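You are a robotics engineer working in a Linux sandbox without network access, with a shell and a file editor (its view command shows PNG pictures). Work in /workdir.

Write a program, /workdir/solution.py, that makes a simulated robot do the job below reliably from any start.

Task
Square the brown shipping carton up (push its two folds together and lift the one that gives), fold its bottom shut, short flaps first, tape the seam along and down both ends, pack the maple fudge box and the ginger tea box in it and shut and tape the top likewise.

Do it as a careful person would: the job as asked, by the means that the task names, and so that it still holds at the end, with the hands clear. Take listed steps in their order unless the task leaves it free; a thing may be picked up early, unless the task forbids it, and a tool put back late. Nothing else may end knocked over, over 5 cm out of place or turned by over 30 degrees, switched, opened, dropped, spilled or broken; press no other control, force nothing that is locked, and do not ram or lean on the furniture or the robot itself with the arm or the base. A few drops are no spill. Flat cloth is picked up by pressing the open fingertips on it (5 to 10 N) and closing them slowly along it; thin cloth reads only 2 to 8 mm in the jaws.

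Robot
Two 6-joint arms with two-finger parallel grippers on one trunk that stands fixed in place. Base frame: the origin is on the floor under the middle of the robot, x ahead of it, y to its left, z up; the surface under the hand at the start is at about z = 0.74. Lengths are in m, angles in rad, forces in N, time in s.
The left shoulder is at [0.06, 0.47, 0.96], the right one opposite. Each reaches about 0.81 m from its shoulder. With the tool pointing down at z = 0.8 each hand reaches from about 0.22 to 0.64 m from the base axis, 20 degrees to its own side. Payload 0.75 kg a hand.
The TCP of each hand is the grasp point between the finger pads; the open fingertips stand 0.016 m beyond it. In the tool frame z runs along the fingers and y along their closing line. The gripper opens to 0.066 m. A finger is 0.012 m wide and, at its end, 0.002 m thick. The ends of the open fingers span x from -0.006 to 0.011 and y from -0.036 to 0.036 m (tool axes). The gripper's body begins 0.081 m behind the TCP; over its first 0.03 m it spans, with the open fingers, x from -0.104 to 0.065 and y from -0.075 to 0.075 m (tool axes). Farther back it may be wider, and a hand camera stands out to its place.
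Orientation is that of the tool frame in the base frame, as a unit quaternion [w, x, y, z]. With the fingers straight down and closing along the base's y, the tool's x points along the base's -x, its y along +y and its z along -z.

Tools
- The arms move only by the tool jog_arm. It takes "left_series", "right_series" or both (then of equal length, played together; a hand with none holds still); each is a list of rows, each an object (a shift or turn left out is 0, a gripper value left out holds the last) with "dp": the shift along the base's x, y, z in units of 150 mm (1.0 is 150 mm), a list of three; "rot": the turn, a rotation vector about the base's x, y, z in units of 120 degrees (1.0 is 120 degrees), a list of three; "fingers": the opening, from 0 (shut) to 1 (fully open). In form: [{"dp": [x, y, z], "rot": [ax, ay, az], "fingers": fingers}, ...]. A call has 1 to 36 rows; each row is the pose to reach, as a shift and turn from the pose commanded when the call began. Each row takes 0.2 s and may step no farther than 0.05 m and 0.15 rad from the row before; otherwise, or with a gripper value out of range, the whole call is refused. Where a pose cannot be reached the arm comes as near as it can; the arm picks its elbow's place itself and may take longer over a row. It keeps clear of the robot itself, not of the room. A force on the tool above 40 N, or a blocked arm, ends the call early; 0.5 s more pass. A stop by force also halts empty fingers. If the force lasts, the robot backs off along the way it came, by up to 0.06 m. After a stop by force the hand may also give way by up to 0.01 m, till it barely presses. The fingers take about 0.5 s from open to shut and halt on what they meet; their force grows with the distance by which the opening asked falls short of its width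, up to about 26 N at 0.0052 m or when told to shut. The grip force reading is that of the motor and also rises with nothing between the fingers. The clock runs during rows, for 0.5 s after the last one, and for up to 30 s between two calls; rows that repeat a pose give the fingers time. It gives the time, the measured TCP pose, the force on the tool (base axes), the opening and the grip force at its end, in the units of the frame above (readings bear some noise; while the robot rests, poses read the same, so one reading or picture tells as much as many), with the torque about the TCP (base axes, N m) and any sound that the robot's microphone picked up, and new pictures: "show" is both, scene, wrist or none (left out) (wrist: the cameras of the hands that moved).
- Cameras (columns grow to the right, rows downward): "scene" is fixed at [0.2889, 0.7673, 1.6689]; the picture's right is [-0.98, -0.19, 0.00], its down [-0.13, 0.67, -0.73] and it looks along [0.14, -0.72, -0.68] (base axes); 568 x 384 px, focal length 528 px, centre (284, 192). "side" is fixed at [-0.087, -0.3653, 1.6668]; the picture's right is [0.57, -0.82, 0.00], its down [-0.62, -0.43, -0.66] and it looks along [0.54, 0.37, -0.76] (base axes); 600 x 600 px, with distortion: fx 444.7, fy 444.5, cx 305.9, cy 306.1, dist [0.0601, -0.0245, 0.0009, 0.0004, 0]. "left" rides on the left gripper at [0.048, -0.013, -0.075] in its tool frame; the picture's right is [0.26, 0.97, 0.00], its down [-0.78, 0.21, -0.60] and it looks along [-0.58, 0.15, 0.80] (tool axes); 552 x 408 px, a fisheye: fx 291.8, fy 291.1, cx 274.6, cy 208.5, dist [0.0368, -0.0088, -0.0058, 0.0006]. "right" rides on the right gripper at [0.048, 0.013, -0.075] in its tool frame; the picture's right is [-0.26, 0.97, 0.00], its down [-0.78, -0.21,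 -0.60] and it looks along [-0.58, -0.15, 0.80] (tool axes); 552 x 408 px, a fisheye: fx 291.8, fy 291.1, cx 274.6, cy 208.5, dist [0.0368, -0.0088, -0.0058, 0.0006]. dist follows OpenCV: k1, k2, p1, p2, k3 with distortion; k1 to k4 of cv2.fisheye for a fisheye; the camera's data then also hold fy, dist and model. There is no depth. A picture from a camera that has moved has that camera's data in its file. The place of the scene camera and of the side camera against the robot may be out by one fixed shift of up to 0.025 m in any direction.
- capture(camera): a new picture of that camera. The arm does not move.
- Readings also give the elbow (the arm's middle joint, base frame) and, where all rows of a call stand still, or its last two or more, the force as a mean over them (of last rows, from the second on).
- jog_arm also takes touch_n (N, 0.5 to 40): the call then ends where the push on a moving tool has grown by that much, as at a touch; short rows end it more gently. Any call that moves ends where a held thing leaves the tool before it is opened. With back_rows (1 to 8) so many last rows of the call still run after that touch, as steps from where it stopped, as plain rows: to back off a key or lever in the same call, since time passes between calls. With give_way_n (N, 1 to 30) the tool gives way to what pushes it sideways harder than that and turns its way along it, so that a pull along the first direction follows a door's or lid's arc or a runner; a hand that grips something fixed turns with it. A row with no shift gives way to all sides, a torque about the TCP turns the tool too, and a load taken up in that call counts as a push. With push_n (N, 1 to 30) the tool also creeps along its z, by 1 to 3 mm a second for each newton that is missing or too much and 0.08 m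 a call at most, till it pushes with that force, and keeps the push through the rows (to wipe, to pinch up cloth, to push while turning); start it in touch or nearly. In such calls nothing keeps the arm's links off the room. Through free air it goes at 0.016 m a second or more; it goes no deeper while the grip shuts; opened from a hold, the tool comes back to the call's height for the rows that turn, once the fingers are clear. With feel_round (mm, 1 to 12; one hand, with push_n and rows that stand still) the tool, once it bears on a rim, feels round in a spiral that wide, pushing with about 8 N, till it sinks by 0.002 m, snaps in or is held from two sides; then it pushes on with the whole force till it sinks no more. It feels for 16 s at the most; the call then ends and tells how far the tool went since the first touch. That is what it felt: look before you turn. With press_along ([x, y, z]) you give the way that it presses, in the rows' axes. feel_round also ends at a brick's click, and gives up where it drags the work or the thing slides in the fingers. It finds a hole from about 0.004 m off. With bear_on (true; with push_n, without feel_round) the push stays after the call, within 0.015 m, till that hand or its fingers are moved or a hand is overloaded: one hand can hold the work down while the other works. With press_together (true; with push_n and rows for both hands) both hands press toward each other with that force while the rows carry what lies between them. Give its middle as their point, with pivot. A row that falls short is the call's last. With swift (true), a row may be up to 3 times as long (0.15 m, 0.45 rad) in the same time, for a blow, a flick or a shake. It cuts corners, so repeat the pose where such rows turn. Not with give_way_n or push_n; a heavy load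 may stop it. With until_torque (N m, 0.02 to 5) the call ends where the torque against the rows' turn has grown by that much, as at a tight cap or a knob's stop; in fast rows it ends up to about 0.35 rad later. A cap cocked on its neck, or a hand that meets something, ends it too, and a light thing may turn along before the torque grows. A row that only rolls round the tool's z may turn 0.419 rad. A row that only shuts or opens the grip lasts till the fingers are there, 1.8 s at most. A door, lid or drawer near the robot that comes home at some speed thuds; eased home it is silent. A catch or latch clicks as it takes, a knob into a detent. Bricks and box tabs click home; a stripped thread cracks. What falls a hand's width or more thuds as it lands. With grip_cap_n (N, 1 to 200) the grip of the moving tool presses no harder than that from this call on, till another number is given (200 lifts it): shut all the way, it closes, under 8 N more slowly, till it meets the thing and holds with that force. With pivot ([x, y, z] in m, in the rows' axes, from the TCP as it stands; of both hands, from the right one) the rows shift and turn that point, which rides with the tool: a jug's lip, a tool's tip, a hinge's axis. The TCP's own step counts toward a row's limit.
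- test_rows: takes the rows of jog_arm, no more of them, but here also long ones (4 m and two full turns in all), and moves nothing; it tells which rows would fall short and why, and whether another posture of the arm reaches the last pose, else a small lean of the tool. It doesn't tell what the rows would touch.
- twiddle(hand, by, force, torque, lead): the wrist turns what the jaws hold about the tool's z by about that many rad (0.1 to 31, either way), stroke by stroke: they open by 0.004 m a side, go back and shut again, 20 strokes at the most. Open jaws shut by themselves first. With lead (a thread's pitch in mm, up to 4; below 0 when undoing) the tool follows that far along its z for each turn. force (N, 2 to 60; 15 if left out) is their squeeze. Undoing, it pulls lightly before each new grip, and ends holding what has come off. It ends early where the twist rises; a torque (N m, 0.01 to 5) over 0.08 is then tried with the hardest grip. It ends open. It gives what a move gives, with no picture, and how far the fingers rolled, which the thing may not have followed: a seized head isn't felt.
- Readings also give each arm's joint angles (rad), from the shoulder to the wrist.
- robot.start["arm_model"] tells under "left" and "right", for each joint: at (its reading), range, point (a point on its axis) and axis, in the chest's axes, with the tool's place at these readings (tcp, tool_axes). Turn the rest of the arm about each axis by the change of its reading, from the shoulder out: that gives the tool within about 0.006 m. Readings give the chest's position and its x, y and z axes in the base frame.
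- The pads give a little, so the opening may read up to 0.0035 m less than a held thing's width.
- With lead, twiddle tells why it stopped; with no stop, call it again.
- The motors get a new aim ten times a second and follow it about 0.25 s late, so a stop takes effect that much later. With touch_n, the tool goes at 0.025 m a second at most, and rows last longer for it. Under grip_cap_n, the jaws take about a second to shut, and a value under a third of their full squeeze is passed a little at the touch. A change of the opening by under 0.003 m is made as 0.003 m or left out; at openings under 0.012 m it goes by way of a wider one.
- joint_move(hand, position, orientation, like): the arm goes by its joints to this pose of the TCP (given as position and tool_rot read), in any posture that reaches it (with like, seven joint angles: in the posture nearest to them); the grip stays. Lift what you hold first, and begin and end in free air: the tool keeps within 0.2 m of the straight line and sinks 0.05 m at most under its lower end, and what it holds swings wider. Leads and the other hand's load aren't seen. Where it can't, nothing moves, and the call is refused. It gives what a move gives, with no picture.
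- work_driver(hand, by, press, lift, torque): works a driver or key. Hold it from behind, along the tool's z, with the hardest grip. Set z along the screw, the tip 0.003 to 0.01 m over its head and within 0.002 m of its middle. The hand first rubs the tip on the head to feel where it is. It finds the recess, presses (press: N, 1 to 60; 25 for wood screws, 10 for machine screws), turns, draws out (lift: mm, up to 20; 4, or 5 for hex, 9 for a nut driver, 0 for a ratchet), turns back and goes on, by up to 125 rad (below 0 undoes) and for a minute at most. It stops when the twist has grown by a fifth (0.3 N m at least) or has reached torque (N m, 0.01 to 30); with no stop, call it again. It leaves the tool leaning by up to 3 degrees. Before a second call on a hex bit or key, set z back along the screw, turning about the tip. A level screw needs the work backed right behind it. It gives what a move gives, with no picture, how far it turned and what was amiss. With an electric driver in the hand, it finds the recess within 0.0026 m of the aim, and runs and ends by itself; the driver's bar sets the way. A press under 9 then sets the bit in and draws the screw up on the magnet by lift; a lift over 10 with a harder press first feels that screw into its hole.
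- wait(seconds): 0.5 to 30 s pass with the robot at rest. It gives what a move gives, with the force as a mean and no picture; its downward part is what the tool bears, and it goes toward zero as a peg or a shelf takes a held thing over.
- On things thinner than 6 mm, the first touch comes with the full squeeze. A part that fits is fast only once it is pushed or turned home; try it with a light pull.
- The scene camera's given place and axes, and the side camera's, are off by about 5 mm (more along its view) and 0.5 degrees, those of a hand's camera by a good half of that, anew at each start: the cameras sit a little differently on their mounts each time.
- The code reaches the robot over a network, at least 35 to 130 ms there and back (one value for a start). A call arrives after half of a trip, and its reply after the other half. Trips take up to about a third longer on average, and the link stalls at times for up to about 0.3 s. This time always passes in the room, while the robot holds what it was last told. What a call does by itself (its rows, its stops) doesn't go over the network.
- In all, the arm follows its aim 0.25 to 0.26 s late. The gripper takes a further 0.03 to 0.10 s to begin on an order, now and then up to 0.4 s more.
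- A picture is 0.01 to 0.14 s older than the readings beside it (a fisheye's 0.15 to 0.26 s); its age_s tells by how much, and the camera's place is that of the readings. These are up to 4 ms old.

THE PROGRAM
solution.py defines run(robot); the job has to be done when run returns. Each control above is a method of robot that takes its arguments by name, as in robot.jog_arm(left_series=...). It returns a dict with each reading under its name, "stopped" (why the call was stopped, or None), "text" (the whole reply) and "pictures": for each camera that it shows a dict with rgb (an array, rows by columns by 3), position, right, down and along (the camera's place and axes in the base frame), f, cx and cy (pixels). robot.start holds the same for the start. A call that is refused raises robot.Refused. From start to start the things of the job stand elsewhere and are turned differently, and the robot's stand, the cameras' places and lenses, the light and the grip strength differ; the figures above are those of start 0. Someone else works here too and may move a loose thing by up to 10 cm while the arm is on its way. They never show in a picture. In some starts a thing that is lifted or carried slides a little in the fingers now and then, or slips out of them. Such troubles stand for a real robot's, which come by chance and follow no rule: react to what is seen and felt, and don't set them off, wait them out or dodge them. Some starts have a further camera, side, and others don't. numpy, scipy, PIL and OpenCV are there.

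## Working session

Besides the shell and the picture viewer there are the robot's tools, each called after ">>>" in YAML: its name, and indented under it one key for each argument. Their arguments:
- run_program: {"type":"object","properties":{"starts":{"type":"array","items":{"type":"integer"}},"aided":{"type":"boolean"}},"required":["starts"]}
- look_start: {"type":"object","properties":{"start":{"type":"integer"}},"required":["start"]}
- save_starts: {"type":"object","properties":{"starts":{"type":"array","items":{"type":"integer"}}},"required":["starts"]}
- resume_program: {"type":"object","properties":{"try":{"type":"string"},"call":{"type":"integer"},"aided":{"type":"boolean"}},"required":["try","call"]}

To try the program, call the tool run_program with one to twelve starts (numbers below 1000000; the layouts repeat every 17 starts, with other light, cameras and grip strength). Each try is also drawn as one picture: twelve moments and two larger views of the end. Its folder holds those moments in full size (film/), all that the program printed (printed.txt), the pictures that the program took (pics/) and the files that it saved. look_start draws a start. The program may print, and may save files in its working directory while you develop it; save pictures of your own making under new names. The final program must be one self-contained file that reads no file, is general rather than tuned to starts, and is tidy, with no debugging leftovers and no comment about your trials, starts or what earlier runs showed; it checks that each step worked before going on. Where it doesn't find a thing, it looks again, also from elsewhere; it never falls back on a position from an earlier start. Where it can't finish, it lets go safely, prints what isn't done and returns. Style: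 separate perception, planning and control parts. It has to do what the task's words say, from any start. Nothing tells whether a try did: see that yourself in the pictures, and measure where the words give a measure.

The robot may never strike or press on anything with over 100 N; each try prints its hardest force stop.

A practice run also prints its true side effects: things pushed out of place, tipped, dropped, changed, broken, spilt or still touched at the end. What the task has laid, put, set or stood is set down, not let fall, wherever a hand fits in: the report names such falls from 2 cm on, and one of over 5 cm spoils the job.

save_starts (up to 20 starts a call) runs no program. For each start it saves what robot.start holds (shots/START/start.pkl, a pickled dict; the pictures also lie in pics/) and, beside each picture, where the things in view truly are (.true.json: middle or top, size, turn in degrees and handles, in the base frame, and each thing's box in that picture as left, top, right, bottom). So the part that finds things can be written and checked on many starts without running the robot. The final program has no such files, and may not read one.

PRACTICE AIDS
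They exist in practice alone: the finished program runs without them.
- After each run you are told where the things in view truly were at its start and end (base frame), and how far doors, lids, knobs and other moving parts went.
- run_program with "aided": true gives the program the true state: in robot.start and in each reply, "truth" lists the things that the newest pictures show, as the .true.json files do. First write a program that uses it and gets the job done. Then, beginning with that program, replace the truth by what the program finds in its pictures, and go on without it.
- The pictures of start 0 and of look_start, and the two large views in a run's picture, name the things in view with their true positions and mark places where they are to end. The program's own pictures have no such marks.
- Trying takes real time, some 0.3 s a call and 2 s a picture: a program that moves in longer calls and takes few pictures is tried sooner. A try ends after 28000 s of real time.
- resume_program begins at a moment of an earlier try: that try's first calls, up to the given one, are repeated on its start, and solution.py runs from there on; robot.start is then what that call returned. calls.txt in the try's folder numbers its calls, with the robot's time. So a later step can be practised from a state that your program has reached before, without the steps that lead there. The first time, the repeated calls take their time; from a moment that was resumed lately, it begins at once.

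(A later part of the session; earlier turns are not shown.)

```bash
cd /workdir; cat src/f_job.py
```

```text
# =====================================================================================
# The job
# =====================================================================================

SEEN, GLIMPSED = 0.4, 0.25                   # least agreement for a thing found in one look, or in a whole search
WORK = Place(0.42, -0.07, 0)                 # the middle of the space that both hands reach well
FLIPPING = Place(0.43, -0.45, 60)            # where the right hand has room to turn the gun over
ATTEMPTS = 6

# What the tape may be heard to do while a strip begins, is held, is laid, ends and is torn off.
BEGINS, HOLDS, RUNS, ENDS, TEARS = '.*rip', '(rip)*', '(rip)+', 'rip.*', '.*'


class Thing:
    """What is known of a thing: where it was last seen, what it may look like and which hands look at it."""

    def __init__(self, name, shapes, hands, guess, turn, span=0.03, unlikely=()):
        self.name, self.hands, self.place, self.turn, self.span = name, hands, guess, turn, span
        self.shape, self.expected, self.home = shapes[0], (), None
        self.sides, self.unlikely = shapes if len(shapes) > 1 else (), unlikely

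    @property
    def middle(self):
        return self.place.world(self.shapes[0].spots.mean(0) * (1, 1, 0.7))

    @property
    def shapes(self):
        return self.sides or (*self.expected, self.shape)

    @property
    def fallen_over(self):
        return self.shape is not self.sides[0]

    def expect(self, place, *shapes):
        self.place, self.expected = place, shapes

    def note(self, seen):
        self.place, self.shape, self.expected = seen.place, seen.shape, ()


class Job:
    def __init__(self, robot):
        self.rig = Rig(robot)
        left_side = WORK.moved(0.04, 0.25)
        self.carton = Thing('carton', [FLAT], ('left', 'right'), WORK.moved(0.02, -0.1, -90), 45)
        self.tray = Thing('tray', [TRAY], ('left',), left_side, 90)
        self.fudge = Thing('maple fudge box', [FUDGE, FUDGE_TOPPLED], ('left',), left_side, 90, 0.09)
        self.tea = Thing('ginger tea box', [TEA, TEA_TOPPLED], ('left',), left_side, 90, 0.09)
        self.gun = Thing('tape gun', [GUN, GUN_UPTURNED], ('right',), WORK.moved(0, -0.45), 60, unlikely=GUNS_ON_EDGE)
        self.leaflet = None
        self.seat, self.felt = GUN_GRASP, ZERO   # how the gun is seen to be held, and the correction felt
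        self.strip_laid = False
        self.put_down = {}                   # for a hand that carries something, how to set it down

    @property
    def form(self):
        return self.carton.shape.form

    # ---- Looking ----

    def search(self, thing):
        """Update the thing's place, looking more widely and from other viewpoints if need be."""
        pose = top_view if len(thing.hands) == 1 else side_view
        least, searched = SEEN + 0.07 * bool(thing.unlikely), []
        for variant, aside in ((0, ZERO), (1, ZERO), (2, ZERO), (2, -0.16 * Y), (1, 0.16 * Y), (0, 0.16 * X)):
            views = self.rig.look_from(**{hand: pose(hand, thing.middle + aside, variant) for hand in thing.hands})
            guess, sightings = Place(*thing.place + aside), []
            for span, turn, enough in ((thing.span, 12, SEEN + 0.1), (0.16 + 0.05 * variant, thing.turn, least)):
                sightings += [locate(views, shape, guess, span, turn) for shape in thing.shapes]
                if best(sightings).score > enough:
                    thing.note(best(sightings))
                    return views
            searched += views
        sightings = [locate(searched, shape, thing.place, 0.25, 180) for shape in thing.unlikely if thing.home]
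        require(sightings and best(sightings).score > GLIMPSED, f'the {thing.name} is not seen as it should be')
        thing.note(best(sightings))
        return searched

    def find(self, thing):
        """Search for a thing until it shows where the look was aimed, so that no finger hides a part of it."""
        for _ in range(4):
            aimed, views = thing.place, self.search(thing)
            if thing.place.near(facing(aimed, thing.place.yaw), 0.04, 12):
                return views
        raise Setback(f'the pictures of the {thing.name} do not agree')

    def see_carton(self):
        """Find the carton, and measure what can still move on it."""
        carton = self.carton
        views = self.find(carton)
        if carton.shape is not FLAT and self.form.height != ON_BOTTOM and self.form.flaps[0] < 80:
            carton.note(measure_walls(views, carton))
        if self.form.height:
            carton.note(measure_flaps(views, carton))
        return views

    def see_box(self, box):
        """Find a box, and tell its true ends from the lines printed on it."""
        views = self.find(box)
        box.note(best(fit(views, box.shape, box.place.moved(along, 0)) for along in np.linspace(-0.032, 0.032, 9)))

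    def still_there(self, thing, views):
        place = refine(views, thing.shape, thing.place)
        return place.near(thing.place, 0.008, 4) and max(agreement(view, thing.shape, place) for view in views) > 0.22

    def approach(self, thing, planner, *later):
        """Bring the hands to a plan's start, planning anew if the thing is no longer where it was."""
        for _ in range(3):
            plan, planned = planner(), thing.place
            self.rig.enter(plan, *later)
            if self.still_there(thing, self.rig.look(*[hand for hand in SHOULDER if getattr(plan['hover'], hand)])):
                return plan
            (self.see_box if thing in (self.fudge, self.tea) else self.find)(thing)
            if thing.place.near(planned, 0.004, 2):
                self.rig.enter(plan, *later)
                return plan
        raise Setback(f'the {thing.name} does not stay in place')

    def pinch(self, plan, hand):
        self.rig.follow(plan['pinch'], grip_cap_n=FULL_GRIP)
        require(0.001 < self.rig.arms[hand].gap < 0.009, 'the fingers closed beside the edge they were to pinch')

    def calibrate(self):
        """Calibrate both arms on the flat carton and the tray."""
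        rig, marks = self.rig, (self.carton, self.tray)
        for thing, hand in zip(marks, ('right', 'left')):
            rig.arms[hand].calibration = Calibration(hand)
            for _ in range(2):
                views = rig.look_from(**{hand: top_view(hand, thing.middle)})
                thing.note(locate(views, thing.shape, thing.place, 0.22, thing.turn))
            rig.swing_to(hand, [side_view(hand, WORK.p)])
        views = []
        for hand, target in (('right', self.carton.middle), ('left', (self.carton.middle + self.tray.middle) / 2)):
            for pose in calibration_views(hand, target) + [side_view(hand, self.carton.middle)]:
                views += rig.look_from(**{hand: pose})
        sightings = {}
        for thing in marks:
            found = [(view, locate([view], thing.shape, thing.place, 0.06, 10)) for view in views]
            sightings[thing.shape] = [(view, seen.place) for view, seen in found if seen.score > 0.3]
            require(len(sightings[thing.shape]) >= 3, f'the {thing.name} is not seen')
        places = calibrate(list(rig.arms.values()), views, sightings)
        for thing in marks:
            thing.place = places[thing.shape]
        require(sum(agreement(view, FLAT, self.carton.place) > SEEN for view in views) >= len(views) - 2,
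                'the pictures of the carton do not agree')

    def survey(self):
        self.find(self.gun)
        self.gun.home = self.gun.place
        behind = WORK.moved(0.24, -0.12, -90)
        views = self.rig.look_from(right=viewpoint('right', behind.at(0, 0, 0.08), 40, 0.3, 1.3),
                                   left=viewpoint('left', behind.at(0, 0, 0.08), -50, 0.4, 1.3))
        self.leaflet = locate(views, LEAFLET, behind, 0.22, 20)

    # ---- Making room ----

    def room_ahead(self):
        """The x up to which the table is free in front of the leaflet."""
        score, place, _ = self.leaflet
        if score < SEEN:
            return WORK.x + 0.14
        along = np.clip((WORK.y - place.y) / place.u[1] + vec(-0.2, 0.2), -0.21, 0.21)
        return (place.x + along * place.u[0]).min()

    def squaring_place(self):
        return Place(min(WORK.x + 0.01, self.room_ahead() - 0.16), max(self.gun.place.y + 0.405, WORK.y - 0.105), -90)

    def taping_place(self):
        return Place(np.clip(self.room_ahead() - 0.15, WORK.x - 0.02, WORK.x + 0.015), WORK.y - 0.005, -4)

    def slide_tray(self, goal, tolerance):
        tray = self.tray
        for _ in range(3):
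            if tray.place.near(facing(goal, tray.place.yaw), tolerance, 15):
                return
            plan = self.approach(tray, lambda: plan_tray_slide(tray.place, facing(goal, tray.place.yaw)))
            tray.home = tray.home or tray.place
            self.rig.follow(plan['touch'])
            self.rig.unload('left')
            self.pinch(plan, 'left')
            self.rig.follow(plan['slide'], plan['leave'])
            tray.expect(goal)
            self.find(tray)
        raise Setback('the tray does not slide to its place')

    def clear_tray(self):
        self.find(self.tray)
        y = max(self.squaring_place().y + 0.345, WORK.y + 0.3) + tray_half_width(self.tray.place)
        if self.tray.place.y < y:
            self.slide_tray(Place(WORK.x + 0.04, y, self.tray.place.yaw), 0.035)

    def restore_tray(self):
        carton, home = self.carton, self.tray.home
        if not home:
            return
        limit = home.y - tray_half_width(home) - SIDE - 0.02
        if carton.place.y > limit:
            plan = self.approach(carton, lambda: plan_push_aside(carton.place, carton.place.y - limit + 0.02))
            self.rig.follow(plan['push'], plan['leave'])
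            carton.expect(carton.place._replace(y=limit - 0.02))
            self.find(carton)
            require(carton.place.y < limit, "the carton is still in the tray's place")
        self.find(self.tray)
        self.slide_tray(home, 0.025)

    # ---- Erecting and folding ----

    def align_carton(self):
        carton, goal = self.carton, self.squaring_place()
        for _ in range(5):
            self.find(carton)
            if carton.place.near(goal.moved(-0.01, 0), 0.025, 4):
                return
            beyond = goal.moved(0, 0, np.clip(goal.yaw - carton.place.yaw, -3, 3))
            plan = self.approach(carton, lambda: plan_drag(carton.place, beyond))
            self.rig.follow(plan['press'], plan['slide'], plan['leave'])
            carton.expect(goal)
        raise Setback('the flat carton does not slide into reach')

    def square(self):
        rig, carton = self.rig, self.carton
        if carton.shape is FLAT:
            self.align_carton()
        if self.form.wall < 85:
            plan = self.approach(carton, lambda: plan_square(carton.place))
            carton.expect(carton.place, *map(lying_tube, range(10, 80, 7)))
            rig.follow(plan['lower'], plan['touch'])
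            rig.skim('right')
            rig.follow(plan['push'])
            require(carton.shape is not FLAT or norm(rig.left.pose.p - rig.right.pose.p) > 0.36, 'the fold did not give')
            rig.follow(*[plan[leg] for leg in ('lift', 'ease', 'clear', 'bend', 'leave')])
            carton.expect(carton.place, *map(lying_tube, (92, 85, 78, 99)))
            self.see_carton()
        require(self.form.wall >= 85, 'the carton springs back out of square')

    def stand(self):
        rig, carton = self.rig, self.carton
        if not self.form.height:
            goal = Place(min(self.squaring_place().x, WORK.x - 0.01), WORK.y + 0.01, -90)
            plan = self.approach(carton, lambda: plan_stand(carton.place, self.form.wall, goal))
            self.pinch(plan, 'right')
            carton.expect(goal, *[standing_carton(ON_FLAPS, OPEN, wall) for wall in (91, 84, 98)])
            rig.follow(plan['tip'], plan['land'], plan['leave'])
            self.see_carton()
        require(self.form.height, 'the carton does not stand')

    def swing(self, goal, tolerance):
        """Have the open carton at this place."""
        carton = self.carton
        if not carton.place.near(goal, tolerance, 8):
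            plan = self.approach(carton, lambda: plan_swing(carton.place, self.form.height, goal))
            self.pinch(plan, 'right')
            self.rig.follow(plan['slide'], plan['leave'])
            carton.expect(goal)
            self.find(carton)
        require(carton.place.near(goal, tolerance, 8), 'the open carton does not slide into reach')

    def fold_short_flaps(self):
        """Returns the leg by which the right hand, which holds them down, lets them go."""
        carton, height = self.carton, self.form.height
        self.swing(WORK.moved(-0.01, 0.05, -90), 0.07)
        plan = self.approach(carton, lambda: plan_short_flaps(carton.place, height))
        carton.expect(carton.place, *[standing_carton(height, (55, 55, 0, 0), wall) for wall in (90, 82, 98)])
        self.rig.follow(plan['lower'], plan['fold'], plan['hold'], plan['clear'])
        return plan['leave']

    def fold(self):
        rig, carton, goal = self.rig, self.carton, self.taping_place()
        height, (*_, first, second) = self.form.height, self.form.flaps
        if second < 20:
            release = [self.fold_short_flaps()] if first < 20 else []
            pinched = plan_first_long_flap(carton.place, height, first, goal)
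            pushed = plan_second_long_flap(carton.place, height)
            rig.enter(pinched)
            require(not release or short_flap_down(*rig.look('left'), carton.place, height), 'a short flap has sprung up')
            self.pinch(pinched, 'left')
            carton.expect(carton.place, *[standing_carton(height, (*CREASED[:3], angle)) for angle in (40, 0)])
            rig.follow(pinched['fold'], *release)
            rig.enter(pushed)
            rig.follow(pushed['lower'], pushed['fold'], pinched['ease'], pushed['leave'])
            rig.swing_to('right', [side_view('right', carton.middle)])
            rig.follow(pinched['slide'], pinched['leave'])
            carton.expect(goal, standing_carton(height, CREASED))
            self.see_carton()
        require(min(self.form.flaps[2:]) >= 20, 'the long flaps are not folded in')

    def crease(self):
        """Have the carton at the taping place, with its long flaps low enough for one hand to shut both."""
        rig, carton, height, goal = self.rig, self.carton, self.form.height, self.taping_place()
        if not carton.place.near(goal, 0.025, 6) and self.form.flaps[2] < 70:
            plan = self.approach(carton, lambda: plan_first_long_flap(carton.place, height, self.form.flaps[2], goal))
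            self.pinch(plan, 'left')
            rig.follow(plan['slide'], plan['leave'])
            carton.expect(goal)
            self.see_carton()
            require(carton.place.near(goal, 0.025, 6), 'the carton does not slide to where it can be taped')
        if min(self.form.flaps[2:]) < 48:
            plan = self.approach(carton, lambda: plan_crease(carton.place, height, min(self.form.flaps[2:])))
            rig.follow(plan['lower'], plan['fold'], plan['leave'])
            carton.expect(carton.place, standing_carton(height, (88, 88, 54, 54)))
            self.see_carton()
        require(min(self.form.flaps[2:]) > 40, 'the long flaps spring back too far')

    def close_seam(self):
        rig, carton, height = self.rig, self.carton, self.form.height
        plan = self.approach(carton, lambda: plan_close_seam(carton.place, height))
        rig.follow(plan['press'])
        views = rig.look_from(right=lid_view(carton.place, height))
        shut = measure_flaps(views, locate(views, standing_carton(height, SHUT), carton.place, 0.015, 4), least=40)
        carton.expect(carton.place.toward(shut.place, 0.5), standing_carton(height, SHUT))
        require(min(shut.shape.form.flaps) > 80 and shut.place.near(carton.place, 0.007, 2.5),
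                'the flaps are not shut under the hand')

    # ---- Taping ----

    def grasp_gun(self, plan, widest):
        self.rig.follow(plan['grasp'])
        require(0.0195 < self.rig.right.gap < widest, "the tape gun's handle is not in the fingers")

    def fetch_gun(self):
        """Have the gun lying at its own place, on its plate."""
        gun = self.gun
        for _ in range(7):
            self.find(gun)
            goal = FLIPPING if gun.fallen_over else gun.home
            if gun.shape in GUNS_ON_EDGE or norm((gun.place.at(-0.07, 0) - SHOULDER['right'])[:2]) > 0.59:
                plan = (plan_topple_gun if gun.shape in GUNS_ON_EDGE else plan_draw_gun)(gun.place)
                self.rig.enter(plan)
                self.rig.follow(plan['push'], plan['leave'])
                gun.expect(Place(*self.rig.right.pose.p[:2], gun.place.yaw))
            elif not gun.place.near(goal, 0.035, 15):
                plan = self.approach(gun, lambda: plan_slide_gun(gun.place, gun.shape, goal))
                self.grasp_gun(plan, 0.04)
                gun.expect(goal)
                self.rig.follow(plan['slide'], plan['leave'])
            elif gun.fallen_over:
                plan = self.approach(gun, lambda: plan_flip_gun(gun.place))
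                self.grasp_gun(plan, 0.025)
                self.rig.follow(plan['lift'], plan['turn'], plan['lay'], plan['leave'])
            else:
                return
            gun.turn = 180
        raise Setback('the tape gun does not come back to its place')

    def take_gun(self):
        plan = self.approach(self.gun, lambda: plan_take_gun(self.gun.place),
                             plan_tape(self.carton.place, self.form.height, GUN_GRASP))
        self.grasp_gun(plan, 0.0235)
        self.rig.follow(plan['slide'])
        self.seat, self.felt, self.put_down['right'] = GUN_GRASP, ZERO, self.abandon_strip
        self.rig.follow(plan['lift'], plan['hang'])

    def return_gun(self):
        self.see_grasp()
        plan = plan_return_gun(self.gun.home, self.seat)
        self.rig.follow(plan['bring'], plan['lay'])
        del self.put_down['right']
        self.gun.expect(self.gun.home)
        self.rig.follow(plan['slide'], plan['leave'])

    def abandon_strip(self):
        pose = self.rig.right.pose
        if pose.p[1] > self.carton.place.y - 0.15:
            self.rig.follow(Leg(right=[pose.shifted(0.09 * Z).loaded(-GUN_WEIGHT * Z)], step=0.012))
            self.roll(TEARS, 'leave')
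        self.return_gun()

    @property
    def grasp(self):
        return self.seat.shifted(self.felt)

    def see_grasp(self):
        self.seat = gun_seat(*self.rig.look('right'), GUN_GRASP)
        require(self.rig.right.gap > 0.018, 'the tape gun has left the fingers')

    def feel_grasp(self):
        """Correct the gun's seat in the fingers from the hand's height while the roller bears on the lid."""
        arm = self.rig.right
        up = self.seat.R @ arm.pose.R[2]
        above = arm.pose.p[2] + up @ (ROLLER - self.grasp.p) - (TABLE + self.form.height + LID + 0.012)
        require(abs(above) < 0.014 and norm(arm.error[:2]) < 0.011 and arm.gap < 0.0235,
                'the roller does not run on the lid')
        self.felt = np.clip(self.felt + up * above, -0.012, 0.012)

    def roll(self, sounds, *legs):
        """Follow legs of the taping plan, listening for the tape coming off the roll and for its tearing."""
        plan = plan_tape(self.carton.place, self.form.height, self.grasp)
        heard = re.findall(r'\b(rip|snap)\b', self.rig.follow(*[plan[leg] for leg in legs]))
        require(re.fullmatch(sounds, ''.join(heard)), 'the tape tore off too soon' if heard else 'no tape came off')

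    def lay_strip(self):
        rig, place, height = self.rig, self.carton.place, self.form.height
        wedge, steady = plan_close_seam(place, height), plan_steady(place, height)
        self.see_grasp()
        require(self.seat.distance(GUN_GRASP, 0.016, 0.14) < 1, 'the tape gun has slid in the fingers')
        self.roll(TEARS, 'bring')
        self.see_grasp()
        self.roll(TEARS, 'behind')
        self.roll(BEGINS, 'far_press', 'far_wall', 'far_ease')
        self.felt = X * (gun_seat(*rig.look('right'), GUN_GRASP).p - self.seat.p)
        self.roll(HOLDS, 'far_edge')
        self.feel_grasp()
        self.roll(RUNS, 'first_half')
        self.feel_grasp()
        rig.follow(wedge['leave'])
        self.roll(RUNS, 'second_half')
        self.feel_grasp()
        rig.enter(steady)
        rig.follow(steady['press'])
        self.roll(HOLDS, 'near_edge')
        rig.sink('right')
        self.roll(HOLDS, 'near_press')
        self.roll(ENDS, 'near_wall')
        self.strip_laid = True
        self.carton.expect(place, taped_carton(height))
        self.roll(TEARS, 'near_ease', 'tear', 'leave')
        self.return_gun()
        rig.follow(steady['leave'])

    def tape(self):
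        if not self.strip_laid:
            self.fetch_gun()
            self.crease()
            self.close_seam()
            self.take_gun()
            self.lay_strip()
        views, place, height = self.see_carton(), self.carton.place, self.form.height
        self.strip_laid = False
        require(tape_cover(views, place, height) > 0.85, 'the tape does not hold the whole seam')
        for view, end in zip(self.rig.look_from(**end_views(place, height)), (-1, 1)):
            require(tail_cover(view, place, height, end) > 0.7, 'the tape does not run down both ends')

    # ---- Turning and packing ----

    def turn_over(self):
        carton = self.carton
        if self.form.height == ON_FLAPS:
            self.fetch_gun()
            plan = self.approach(carton, lambda: plan_turn_over(carton.place, self.taping_place()))
            self.rig.follow(*[plan[leg] for leg in ('squeeze', 'lift', 'roll', 'lower', 'land', 'leave')])
            carton.note(Sighting(1, self.taping_place(), standing_carton(ON_BOTTOM, OPEN)))
        if tape_cover(self.find(carton), carton.place, ON_FLAPS) > 0.7:
            carton.shape = taped_carton(ON_FLAPS)
            raise Setback('the carton is still upside down')

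    def packed(self, box):
        along, across, _ = abs(self.carton.place.local(box.place.p))
        return along < END - 0.03 and across < SIDE

    def right_box(self, box):
        other = self.tea if box is self.fudge else self.fudge
        plan = self.approach(box, lambda: plan_right_box(righting_place(box.place, self.tray.place, other.place),
                                                         box.sides[1]))
        self.rig.follow(plan['press'], plan['tip'], plan['leave'])
        self.see_box(box)
        require(not box.fallen_over, f'the {box.name} lies on its side')

    def pack(self, box, side):
        rig, carton = self.rig, self.carton
        self.swing(WORK.moved(-0.02, 0.09, -90), 0.02)
        if not box.home:
            box.place = box.home = self.tray.place
        self.see_box(box)
        if not self.packed(box):
            if box.fallen_over:
                self.right_box(box)
            plan = self.approach(box, lambda: plan_pack(box.place, box.shape, carton.place, side))
            require(self.still_there(carton, rig.look_from(right=side_view('right', carton.middle))),
                    'the carton has moved')
            rig.follow(plan['lower'])
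            rig.follow(plan['grasp'], grip_cap_n=GENTLE_GRIP)
            width = 2 * box.shape.blocks[0].half[1]
            require(abs(rig.left.gap - width) < 0.004, f'the {box.name} is not in the fingers')
            self.put_down['left'] = lambda: rig.follow(plan_put_back(plan, rig.left.pose))
            rig.follow(plan['lift'], plan['carry'], plan['enter'], plan['stand'])
            del self.put_down['left']
            rig.follow(plan['leave'])
            box.expect(carton.place.moved(0, side * 0.032))
            self.find(box)
            self.find(carton)
        require(self.packed(box), f'the {box.name} is not in the carton')

    # ---- The whole ----

    def steps(self):
        return [('find the carton and the tray', self.calibrate), ('find the tape gun', self.survey),
                ('make room', self.clear_tray), ('square the carton up', self.square),
                ('stand it bottom up', self.stand), ('fold the bottom shut', self.fold),
                ('tape the bottom', self.tape), ('turn the carton over', self.turn_over),
                ('pack the maple fudge box', lambda: self.pack(self.fudge, 1)),
                ('pack the ginger tea box', lambda: self.pack(self.tea, -1)),
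                ('fold the top shut', self.fold), ('tape the top', self.tape),
                ('put the tray back', self.restore_tray), ('put the tape gun back', self.fetch_gun)]

    def let_go(self):
        """Set down what is still held and bring both hands clear."""
        for hand in ('right', 'left'):
            arm = self.rig.arms[hand]
            for _ in range(2):
                if hand in self.put_down and arm.gap > 0.018:
                    with suppress(Setback):
                        self.put_down[hand]()
            if self.put_down.pop(hand, None) and hand == 'right':
                self.gun.place, self.gun.turn = Place(*arm.pose.backed(-0.05).p[:2], 0), 180
            with suppress(Setback):
                self.rig.withdraw(hand)

    def attempt(self, name, step):
        for attempt in range(ATTEMPTS):
            try:
                if attempt and self.leaflet:
                    self.see_carton()
                step()
                return True
            except Setback as setback:
                print(f'Setback while trying to {name}: {setback}')
                self.let_go()
        return False


def run(robot):
    job = Job(robot)
    steps = job.steps()
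    while steps and job.attempt(*steps[0]):
        del steps[0]
    print('Not done: ' + ', '.join(name for name, _ in steps) if steps else 'The carton is packed and taped.')
```

```bash
cd /workdir; cat src/e_ctl.py; cat src/c_things.py
```

```text
# =====================================================================================
# Control: following plans with soft, lagging arms
# =====================================================================================

JOINT_STIFFNESS = vec(65, 190, 220, 70, 150, 15)
GENTLE_GRIP, FULL_GRIP = 10, 200


class Setback(Exception):
    """A step did not come out as planned."""


class Refusal(Setback):
    """The robot would not make a move."""


def require(condition, complaint):
    if not condition:
        raise Setback(complaint)


class Arm:
    """One arm's readings and calibration, and the commands that bring its soft joints to a pose."""

    def __init__(self, hand, reply):
        self.hand, self.calibration = hand, Calibration(hand)
        self.trim, self.travel, self.load = ZERO, np.zeros(6), np.zeros(6)
        self.read(reply)
        self.restart()

    def read(self, reply):
        w, x, y, z = reply[self.hand + '_tool_rot']
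        self.reading = Way(vec(*reply[self.hand + '_position']), Rotation.from_quat([x, y, z, w]).as_matrix())
        self.q = inverse(self.hand, self.reading, np.delete(reply[self.hand + '_joint angles'], 2))
        self.gap = reply[self.hand + '_finger_gap']

    def restart(self):
        """Go on from where the arm has got to."""
        self.command, self.aim, self.q_aim = self.reading, self.pose, self.q + self.calibration.joints
        self.load = np.zeros(6)

    @property
    def pose(self):
        return self.calibration.pose(self.q)

    @property
    def error(self):
        return self.pose.p - self.aim.p

    def _give(self):
        """How far the joints stay from their command, from friction, weight and the expected load."""
        q = self.q_aim
        fore = rot_y(q[1] + q[2])
        twist = fore @ rot_z(SENSE[self.hand] * q[3])
        tool = HAND * (twist @ rot_y(q[4]))[:, 2]
        moment = np.cross(tool, -Z)
        upper, lower = (rot_y(q[1]) @ UPPER_ARM)[0], FOREARM * fore[0, 2]
        droop = vec(0, 0, 0, 65 * moment @ fore[:, 2], 22 * moment @ twist[:, 1], 0)
        rising = vec(-1.2, 4.5, 2, -3, -4, -2.5)
        falling = vec(1.2, 70 * upper + 66 * lower + 27 * tool[0], 55 * lower + 4 * tool[0], 3, 4, 2.5)
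        friction = (rising + falling + self.travel * (rising - falling)) / 2
        return (droop + friction) / 1000 + jacobian(self.hand, q).T @ self.load / JOINT_STIFFNESS

    def order(self, way, near=None):
        """The pose to command so that the tool arrives at `way`."""
        q = inverse(self.hand, self.calibration.on_arm(way.shifted(self.trim)), self.q_aim if near is None else near)
        self.travel = np.clip(self.travel + (q - self.q_aim) / 0.002, -1, 1)
        self.q_aim, self.aim = q, way
        return forward(self.hand, q - self.calibration.joints - self._give()).opened(way.grip)

    def steps_to(self, way, leg):
        change = 0 if way.load is None else norm(way.load[:3] - self.load[:3]) / 2.01
        return int(np.ceil(max(1, change, self.aim.distance(way, leg.step, leg.turn))))

    def rows_to(self, way, count):
        start, load = self.aim, self.load
        end_load = load if way.load is None else np.pad(way.load, (0, 6 - len(way.load)))
        rows = []
        for t in np.arange(1, count + 1) / count:
            self.load = load + t * (end_load - load)
            rows.append(self.order(start.toward(way, t)))
        return rows


class Rig:
    """Both arms and their cameras."""

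    def __init__(self, robot):
        self.robot = robot
        self.arms = {hand: Arm(hand, robot.start) for hand in SHOULDER}
        self.left, self.right = self.arms['left'], self.arms['right']

    def call(self, tool, **arguments):
        try:
            reply = getattr(self.robot, tool)(**arguments)
        except self.robot.Refused as refusal:
            raise Refusal(f'the robot refused a move ({refusal})') from refusal
        if 'left_position' in reply:
            for arm in self.arms.values():
                arm.read(reply)
        return reply

    def _jog(self, arms, rows, **options):
        """Send rows, each a commanded pose per arm, in as many calls as it takes; returns the replies' text."""
        fine, last = [], [arm.command for arm in arms]
        for row in rows:
            count = int(max(a.distance(b, 0.048, 0.145) for a, b in zip(last, row))) + 1
            fine += [[a.toward(b, (i + 1) / count) for a, b in zip(last, row)] for i in range(count)]
            last = row
        text = ''
        while fine:
            series = {arm.hand + '_series': [] for arm in arms}
            for count, row in enumerate(fine[:36], 1):
                for arm, way in zip(arms, row):
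                    entry = dict(dp=((way.p - arm.command.p) / 0.15).tolist(),
                                 rot=(rotvec(way.R @ arm.command.R.T) / rad(120)).tolist())
                    series[arm.hand + '_series'].append(entry if way.grip is None else dict(entry, fingers=float(way.grip)))
                if any(arm.command.distance(way, np.inf, 2.0) > 1 for arm, way in zip(arms, row)):
                    break
            reply = self.call('jog_arm', **series, **options)
            fine, text = fine[count:], text + reply['text'] + '\n'
            for arm, way in zip(arms, row):
                arm.command = way
            if reply['stopped'] or 'out of reach' in reply['text']:
                for arm in arms:
                    arm.restart()
                raise Setback(f"a move ended early ({reply['stopped'] or 'out of reach'})")
        return text

    def follow(self, *legs, **options):
        text = ''
        for leg in legs:
            arms, paths = zip(*[(arm, path) for arm, path in zip((self.left, self.right), leg) if path])
            rows = []
            for i in range(max(map(len, paths))):
                ways = [path[min(i, len(path) - 1)] for path in paths]
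                count = max(arm.steps_to(way, leg) for arm, way in zip(arms, ways))
                rows += zip(*[arm.rows_to(way, count) for arm, way in zip(arms, ways)])
            text += self._jog(arms, rows, **options)
            for _ in range(leg.settle):
                self._settle(arms)
        return text

    def _settle(self, arms):
        astray = [arm for arm in arms if norm(arm.error) > 0.0015]
        for arm in astray:
            arm.trim = np.clip(arm.trim - 0.8 * arm.error, -0.015, 0.015)
        if astray:
            self._jog(astray, [[arm.order(arm.aim) for arm in astray]])

    def _nudge(self, arm, height):
        arm.trim = arm.trim + height * Z
        self._jog([arm], [[arm.command.shifted(height * Z)]])

    def skim(self, hand):
        """Raise a fingertip that has stuck on the table until it slides on to its aim."""
        arm = self.arms[hand]
        for _ in range(3):
            if norm(arm.error[:2]) > 0.01:
                self._nudge(arm, 0.0015)

    def unload(self, hand):
        """Raise fingertips just clear of what they have come down on."""
        arm = self.arms[hand]
        self._nudge(arm, np.clip(arm.error[2] + 0.001, 0, 0.008))

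    def sink(self, hand):
        """Lower a hand that has stayed above its aim."""
        arm = self.arms[hand]
        if arm.error[2] > 0.002:
            self._nudge(arm, -min(arm.error[2], 0.008))

    def rise(self, *hands):
        """Lift the hands straight out of the work."""
        ways = {hand: raised(hand, self.arms[hand].aim) for hand in hands}
        ways = {hand: [way] for hand, way in ways.items() if way.p[2] > self.arms[hand].aim.p[2] + 0.055}
        if ways:
            self.follow(Leg(**ways, step=0.035))

    def withdraw(self, hand):
        """Loosen the fingers, draw them back from whatever they touch and lift the hand."""
        arm = self.arms[hand]
        loose = arm.pose.opened(min(1, (arm.gap + 0.02) / OPENING)).loaded()
        self.follow(Leg(**{hand: [loose] * 4 + [loose.backed(0.04)]}, step=0.012))
        self.rise(hand)

    def _swing(self, arm, path):
        q = posture(arm.hand, path, arm.q)[0]
        arm.trim, arm.load = ZERO, np.zeros(6)
        command = arm.order(path[0].opened(None), q)
        x, y, z, w = Rotation.from_matrix(command.R).as_quat().tolist()
        try:
            reply = self.call('joint_move', hand=arm.hand, position=command.p.tolist(), orientation=[w, x, y, z],
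                              like=np.insert(q - arm.calibration.joints, 2, 0).tolist())
            require(not reply['stopped'], f"a move ended early ({reply['stopped']})")
        except Setback:
            arm.restart()
            raise
        arm.command = command

    def swing_to(self, hand, path):
        """Go by the joints to the path's first pose, in the posture that suits the whole path."""
        arm = self.arms[hand]
        if arm.aim.distance(path[0], 0.002, 0.01) < 1 and len(path) == 1:
            return
        self.rise(hand)
        try:
            self._swing(arm, path)
        except Refusal:
            self._swing(arm, [top_view(hand, SHOULDER[hand] + (0.35, 0, -0.2))])
            self._swing(arm, path)

    def enter(self, plan, *later):
        """Come down from above to the plan's `hover` leg, in postures that suit the later plans too."""
        for hand in SHOULDER:
            if getattr(plan['hover'], hand):
                path = [way for each in (plan, *later) for leg in each.values() for way in getattr(leg, hand)]
                self.swing_to(hand, [raised(hand, path[0])] + path)
        self.follow(plan['hover'])

    def look(self, *hands):
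        self.call('wait', seconds=0.5)
        return [View(self.call('capture', camera=hand)['pictures'][hand], self.arms[hand]) for hand in hands]

    def look_from(self, **poses):
        self.rise(*poses)
        for hand, way in poses.items():
            self.swing_to(hand, [way])
        shut = {hand: [way] * 3 for hand, way in poses.items() if self.arms[hand].gap < 0.064}
        if shut:
            self.follow(Leg(**shut))
        return self.look(*poses)


# ---- The things of the job, each in its own axes with z from the table up ----

# The carton's state: the angle between its walls and, once it stands, its middle's height and its flaps' angles.
Form = namedtuple('Form', 'wall height flaps', defaults=(None, (0, 0, 0, 0)))


def grid(xs, ys, z):
    return [(x, y, z) for x in xs for y in ys]


def flat_carton():
    """The folded carton about its middle, x from its left fold to its right one."""
    def top(x, y):
        return x - 0.185, y, min(0.0122, 0.007 + 0.035 * x)

    marks = [(top(0.15, a), top(0.15, b), True) for a, b in ((-0.118, -0.055), (-0.042, 0.042), (0.055, 0.118))]
    for side in (-1, 1):
        for start, end, crease, fold in ((0.008, 0.144, 0.047, 0.002), (0.156, 0.362, 0.0505, 0.368)):
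            marks += [(top(start, side * crease), top(end, side * crease), True),
                      (top(start, side * (crease + 0.0762)), top(end, side * (crease + 0.0762)), False),
                      (top(fold, side * 0.055), top(fold, side * 0.12), False)]
    return Shape('brown', grid((-0.15, -0.08, 0, 0.08, 0.15), (-0.09, 0, 0.09), 0.01), [], marks, Form(2))


def treat_box(size, colour):
    half = vec(*size) / 2
    spots = grid(np.linspace(-0.8, 0.8, 4) * half[0], (0.009 - half[1], half[1] - 0.009), size[2] + 0.004)
    return Shape(colour, spots, [Block(vec(0, 0, half[2] + 0.004), half)])


FLAT = flat_carton()
TRAY = Shape('green', grid((-0.092, 0.092), np.linspace(-0.12, 0.12, 5), 0.004)
             + grid((-0.04, 0.04), (-0.12, 0.12), 0.004), [Block(vec(0, 0, 0.0055), vec(0.105, 0.135, 0.0055))])
FUDGE, FUDGE_TOPPLED = treat_box((0.135, 0.048, 0.072), 'orange'), treat_box((0.135, 0.072, 0.048), 'orange')
TEA, TEA_TOPPLED = treat_box((0.125, 0.052, 0.070), 'purple'), treat_box((0.125, 0.070, 0.052), 'purple')


def polygon(corners):
    return [(a, b, False) for a, b in zip(corners, np.roll(corners, 1, 0))]


def ring(x, y, z, radius):
    angles = np.linspace(0, 360, int(radius / 0.0015), endpoint=False)
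    return polygon([vec(x, y, z) + radius * heading(angle) for angle in angles])


def leaflet():
    """The leaning instruction sheet with its boldest drawings, about the middle of its foot."""
    sheet = np.array([X, between(31, Z, Y)]) / 1000
    box = np.array([(5, 78), (36, 103), (97, 80), (97, 54), (69, 28), (6, 51)])
    outlines = ([(-215, -3), (215, -3), (215, 302), (-215, 302)], box, box - (104, 0),
                [(-199, 232), (-114, 200), (-114, 140), (-199, 173)], [(109, 30), (201, 30), (201, 91), (109, 91)])
    spots = [(x, s) for x in (-160, -60, 40, 140) for s in (12, 125, 262)]
    return Shape('white', spots @ sheet, [], [mark for corners in outlines for mark in polygon(corners @ sheet)])


LEAFLET = leaflet()
GUN = Shape('red', grid((-0.14, -0.11, -0.08, -0.05), (-0.017,), 0.04) + grid((0.015, 0.05), (-0.01, 0.025), 0.054),
            [Block(vec(-0.0935, -0.017, 0.029), vec(0.06, 0.0105, 0.015))],
            ring(0.0315, 0.0085, 0.053, 0.054) + ring(0.0315, 0.0085, 0.053, 0.038)
            + ring(0.138, -0.0515, 0.054, 0.012))


def upturned_gun():
    """The gun lying on its roll, with its side plate uppermost."""
    plate = np.array([(-45, 35, 49), (-49, -20, 49), (59, -17, 56), (138, 52, 62), (136, 61, 62)]) / 1000
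    roll = [mark for radius in (0.038, 0.054) for mark in ring(0.03, -0.005, 0.052, radius) if mark[0][1] < -0.02]
    spots = grid((-0.14, -0.12, -0.1, -0.08), (0.017,), 0.03) + grid((0.02, 0.04), (-0.03,), 0.052)
    handle = Block(vec(-0.1015, 0.017, 0.021), vec(0.052, 0.0105, 0.015), rot_y(-0.07))
    return Shape('red', spots, [handle], polygon(plate) + roll)


def gun_on_edge(pitch, plate_side):
    """The gun standing on edge with its butt raised by `pitch`, about its roll; its plate is toward y or -y."""
    R = rot_y(rad(pitch)) @ rot(X * rad(90 * plate_side))

    def placed(points):
        return (np.array(points) - (0.0315, 0.0085, 0.029)) @ R.T + 0.055 * Z

    rims = [placed(mark[:2]) for z in (0.005, 0.053) for mark in ring(0.0315, 0.0085, z, 0.054)]
    plate = placed([(-0.045, -0.035, 0), (0.136, -0.061, 0)])
    nose = placed([(0.085, -0.03, 0.053), (0.149, -0.0515, 0.053), (0.149, -0.0515, 0.002)])
    lines = [rim for rim in rims if rim[0, 2] > 0.06] + [plate, nose[:2], nose[1:]]
    centre, half, _ = GUN.blocks[0]
    return Shape('red', placed(grid((-0.14, -0.11, -0.08, -0.05), (-0.017,), 0.029)), [Block(placed(centre), half, R)],
                 [(*line, False) for line in lines])


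GUN_UPTURNED = upturned_gun()
GUNS_ON_EDGE = [gun_on_edge(-7, 1)] + [gun_on_edge(pitch, -1) for pitch in range(-19, 60, 12)]

BOARD, FLAP = 0.0035, 0.0755
END, SIDE = 0.112, 0.0765                    # from the carton's middle to its short and long walls
END_RIM, SIDE_RIM = 0.047, 0.0505            # from its middle up to their flaps' creases
LID = SIDE_RIM + BOARD / 2                   # from its middle up to the shut top
ON_FLAPS, ON_BOTTOM = SIDE_RIM + FLAP, LID   # height of its middle when it stands so
WALLS = ((-X, END, END_RIM, SIDE), (X, END, END_RIM, SIDE), (-Y, SIDE, SIDE_RIM, END), (Y, SIDE, SIDE_RIM, END))
OPEN, CREASED, SHUT = (0, 0, 0, 0), (87, 87, 42, 42), (90, 90, 90, 90)


def panel(edge, along, length, across, half_width):
    """A piece of board that extends from the middle of one of its edges."""
    return Block(edge + along * length / 2, vec(length / 2, half_width, 1e-4),
                 np.c_[along, across, np.cross(along, across)])


def lying_tube(angle):
    """The flat carton with its short walls raised to the given angle."""
    rise = between(angle, X, Z)
    foot = vec(-0.185, 0, BOARD / 2)
    top = foot + 2 * SIDE * rise
    blocks = [panel(corner, X, 2 * END, Y, ON_FLAPS) for corner in (foot, top)]
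    blocks += [panel(corner, rise, 2 * SIDE, Y, END_RIM + FLAP) for corner in (foot, foot + 2 * END * X)]
    creases = [(top + (0.005, y, 0.002), top + (0.22, y, 0.002), True) for y in (-SIDE_RIM, SIDE_RIM)]
    return Shape('brown', top + grid((0.03, 0.11, 0.19), (-0.09, 0, 0.09), 0), blocks, creases, Form(angle))


def standing_carton(height, flaps, wall=90):
    """The carton with x along its seam; blocks 0-3 are the upper flaps, folded by the given angles."""
    across = heading(wall)
    upper, walls = [], []
    for angle, (out, distance, rim, half) in zip(flaps, WALLS):
        foot = distance * (out[0] * X + out[1] * across)
        along = out[0] * across - out[1] * X
        flap = between(angle, Z, np.cross(Z, along))
        upper.append(panel(foot + (height + rim) * Z, flap, FLAP + BOARD / 2, along, half - 0.003))
        walls.append(panel(foot, Z, height + rim, along, half))
    spots = grid((-0.1, 0, 0.1), (-0.07, 0.07), height + LID)
    return Shape('brown', spots, upper + walls, form=Form(wall, height, flaps))


def taped_carton(height):
    top = height + LID
    box = Block(vec(0, 0, top / 2), vec(END + BOARD / 2, SIDE + BOARD / 2, top / 2))
    return Shape('brown', grid((-0.1, 0, 0.1), (-0.07, 0.07), top), [box], form=Form(90, height, SHUT))


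def carton_shape(form):
    if form.height:
        return standing_carton(form.height, form.flaps, form.wall)
    return lying_tube(form.wall) if form.wall > 6 else FLAT


def measure_walls(views, seen):
    form = seen.shape.form
    return best(fit(views, carton_shape(form._replace(wall=form.wall + more)), seen.place) for more in range(-4, 5, 2))


def measure_flaps(views, seen, least=0):
    """The sighting with the long flaps at the angles seen; one that does not show keeps the angle expected."""
    form, angles = seen.shape.form, np.arange(least, 91, 2)
    if tape_cover(views, seen.place, form.height):
        return fit(views, taped_carton(form.height), seen.place)

    def evidence(view, shape, flap):
        edges = shape.edges(view, seen.place)
        borne, shown = support(view, edges, seen.place)
        return (borne - 0.35 * shown)[edges.part == flap].sum()

    for i in (2, 3):
        forms = [form._replace(flaps=(*form.flaps[:i], angle, *form.flaps[i + 1:])) for angle in angles]
        scores = [sum(evidence(view, shape, i) for view in views) for shape in map(carton_shape, forms)]
        form = forms[np.argmax(scores + 2 * np.exp(-((angles - form.flaps[i]) / 10) ** 2))]
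    return fit(views, carton_shape(form), seen.place)


def short_flap_down(view, place, height):
    """Whether the dark finger that holds the nearer short flap down shows above that flap."""
    lines = [grid([x], np.linspace(0, 0.04, 15), height + END_RIM + z) for x, z in ((-0.05, 0.018), (-0.1, 0))]
    finger, flap = sample(view.hsv, view.project(place.world(lines)))[..., 2]
    return finger.min() < 0.6 * np.median(flap)


def tape_cover(views, place, height):
    """The share of a flat lid's seam with tape on both its sides; tape is more vivid than the board."""
    lid = np.reshape(grid(np.linspace(-0.095, 0.095, 20), (-0.055, -0.007, 0.007, 0.055), height + LID), (20, 4, 3))
    taped = []
    for view in views:
        pixels = view.project(place.world(lid))
        saturation = sample(view.hsv, pixels)[..., 1]
        bare = np.median(saturation[:, [0, 3]])
        taped.append(((saturation > bare + 0.1) & (sample(view.free, pixels) > 0))[:, 1:3].all(1))
    return np.any(taped, 0).mean() if np.all(taped, 0).mean() > 0.4 else 0.0


def tail_cover(view, place, height, end):
    """The share of an end wall's upper half that has tape down its middle."""
    wall = [[(end * (END + BOARD / 2), y, height + z) for y in (-0.055, -0.045, -0.007, 0.007, 0.045, 0.055)]
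            for z in np.linspace(0.004, 0.038, 10)]
    saturation = sample(view.hsv, view.project(place.world(wall)))[..., 1]
    return np.mean(saturation[:, 2:4].mean(1) > np.median(saturation[:, [0, 1, 4, 5]], 1) + 0.05)


def red_outline(margin):
    """Points about the gun's middle that lie by this margin outside the edges of its red handle and hub."""
    sides = grid(np.linspace(-0.13, -0.075, 8), -0.0158 + (0.0106 + margin) * vec(-1, 1), 0.013)
    end = grid([-0.0345 + 2 * margin], np.linspace(-0.021, -0.013, 12), 0.014)
    hub = [vec(0.026, 0.0095, 0.025) + (0.038 + 2.5 * margin) * heading(angle) for angle in range(0, 360, 15)]
    return np.array(sides + end + hub)


def gun_seat(view, grasp):
    """The tool's pose in the held gun's axes, which may have slid and swivelled away from the planned grasp."""
    red, green, blue = cv2.split(view.rgb)
    redness = ((red - 2 * green + blue) / (red + green + blue + 30)).clip(0, 0.16)
    random, slips = np.random.default_rng(0), np.zeros((1, 4))
    for margin, spread in ((0.003, 1), (0.002, 0.3), (0.001, 0.12), (0.0007, 0.05), (0.0007, 0.02)):
        slips = random.choice(slips, 3000) + random.normal(size=(3000, 4)) * spread * (0.015, 0, 0.01, 0.1)
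        points, axes = grasp.p + slips[:, None, :3], Rotation.from_rotvec(slips[:, 3:] * Y).as_matrix() @ grasp.R
        inside, outside = (sample(redness, view.project_held((red_outline(m) - points) @ axes))
                           for m in (-margin, margin))
        slips = slips[np.argsort((outside - inside).mean(1) + 0.05 * abs(slips[:, 3]))[:30]]
    slip = slips.mean(0)
    return Way(grasp.p + slip[:3], rot_y(slip[3]) @ grasp.R)
```

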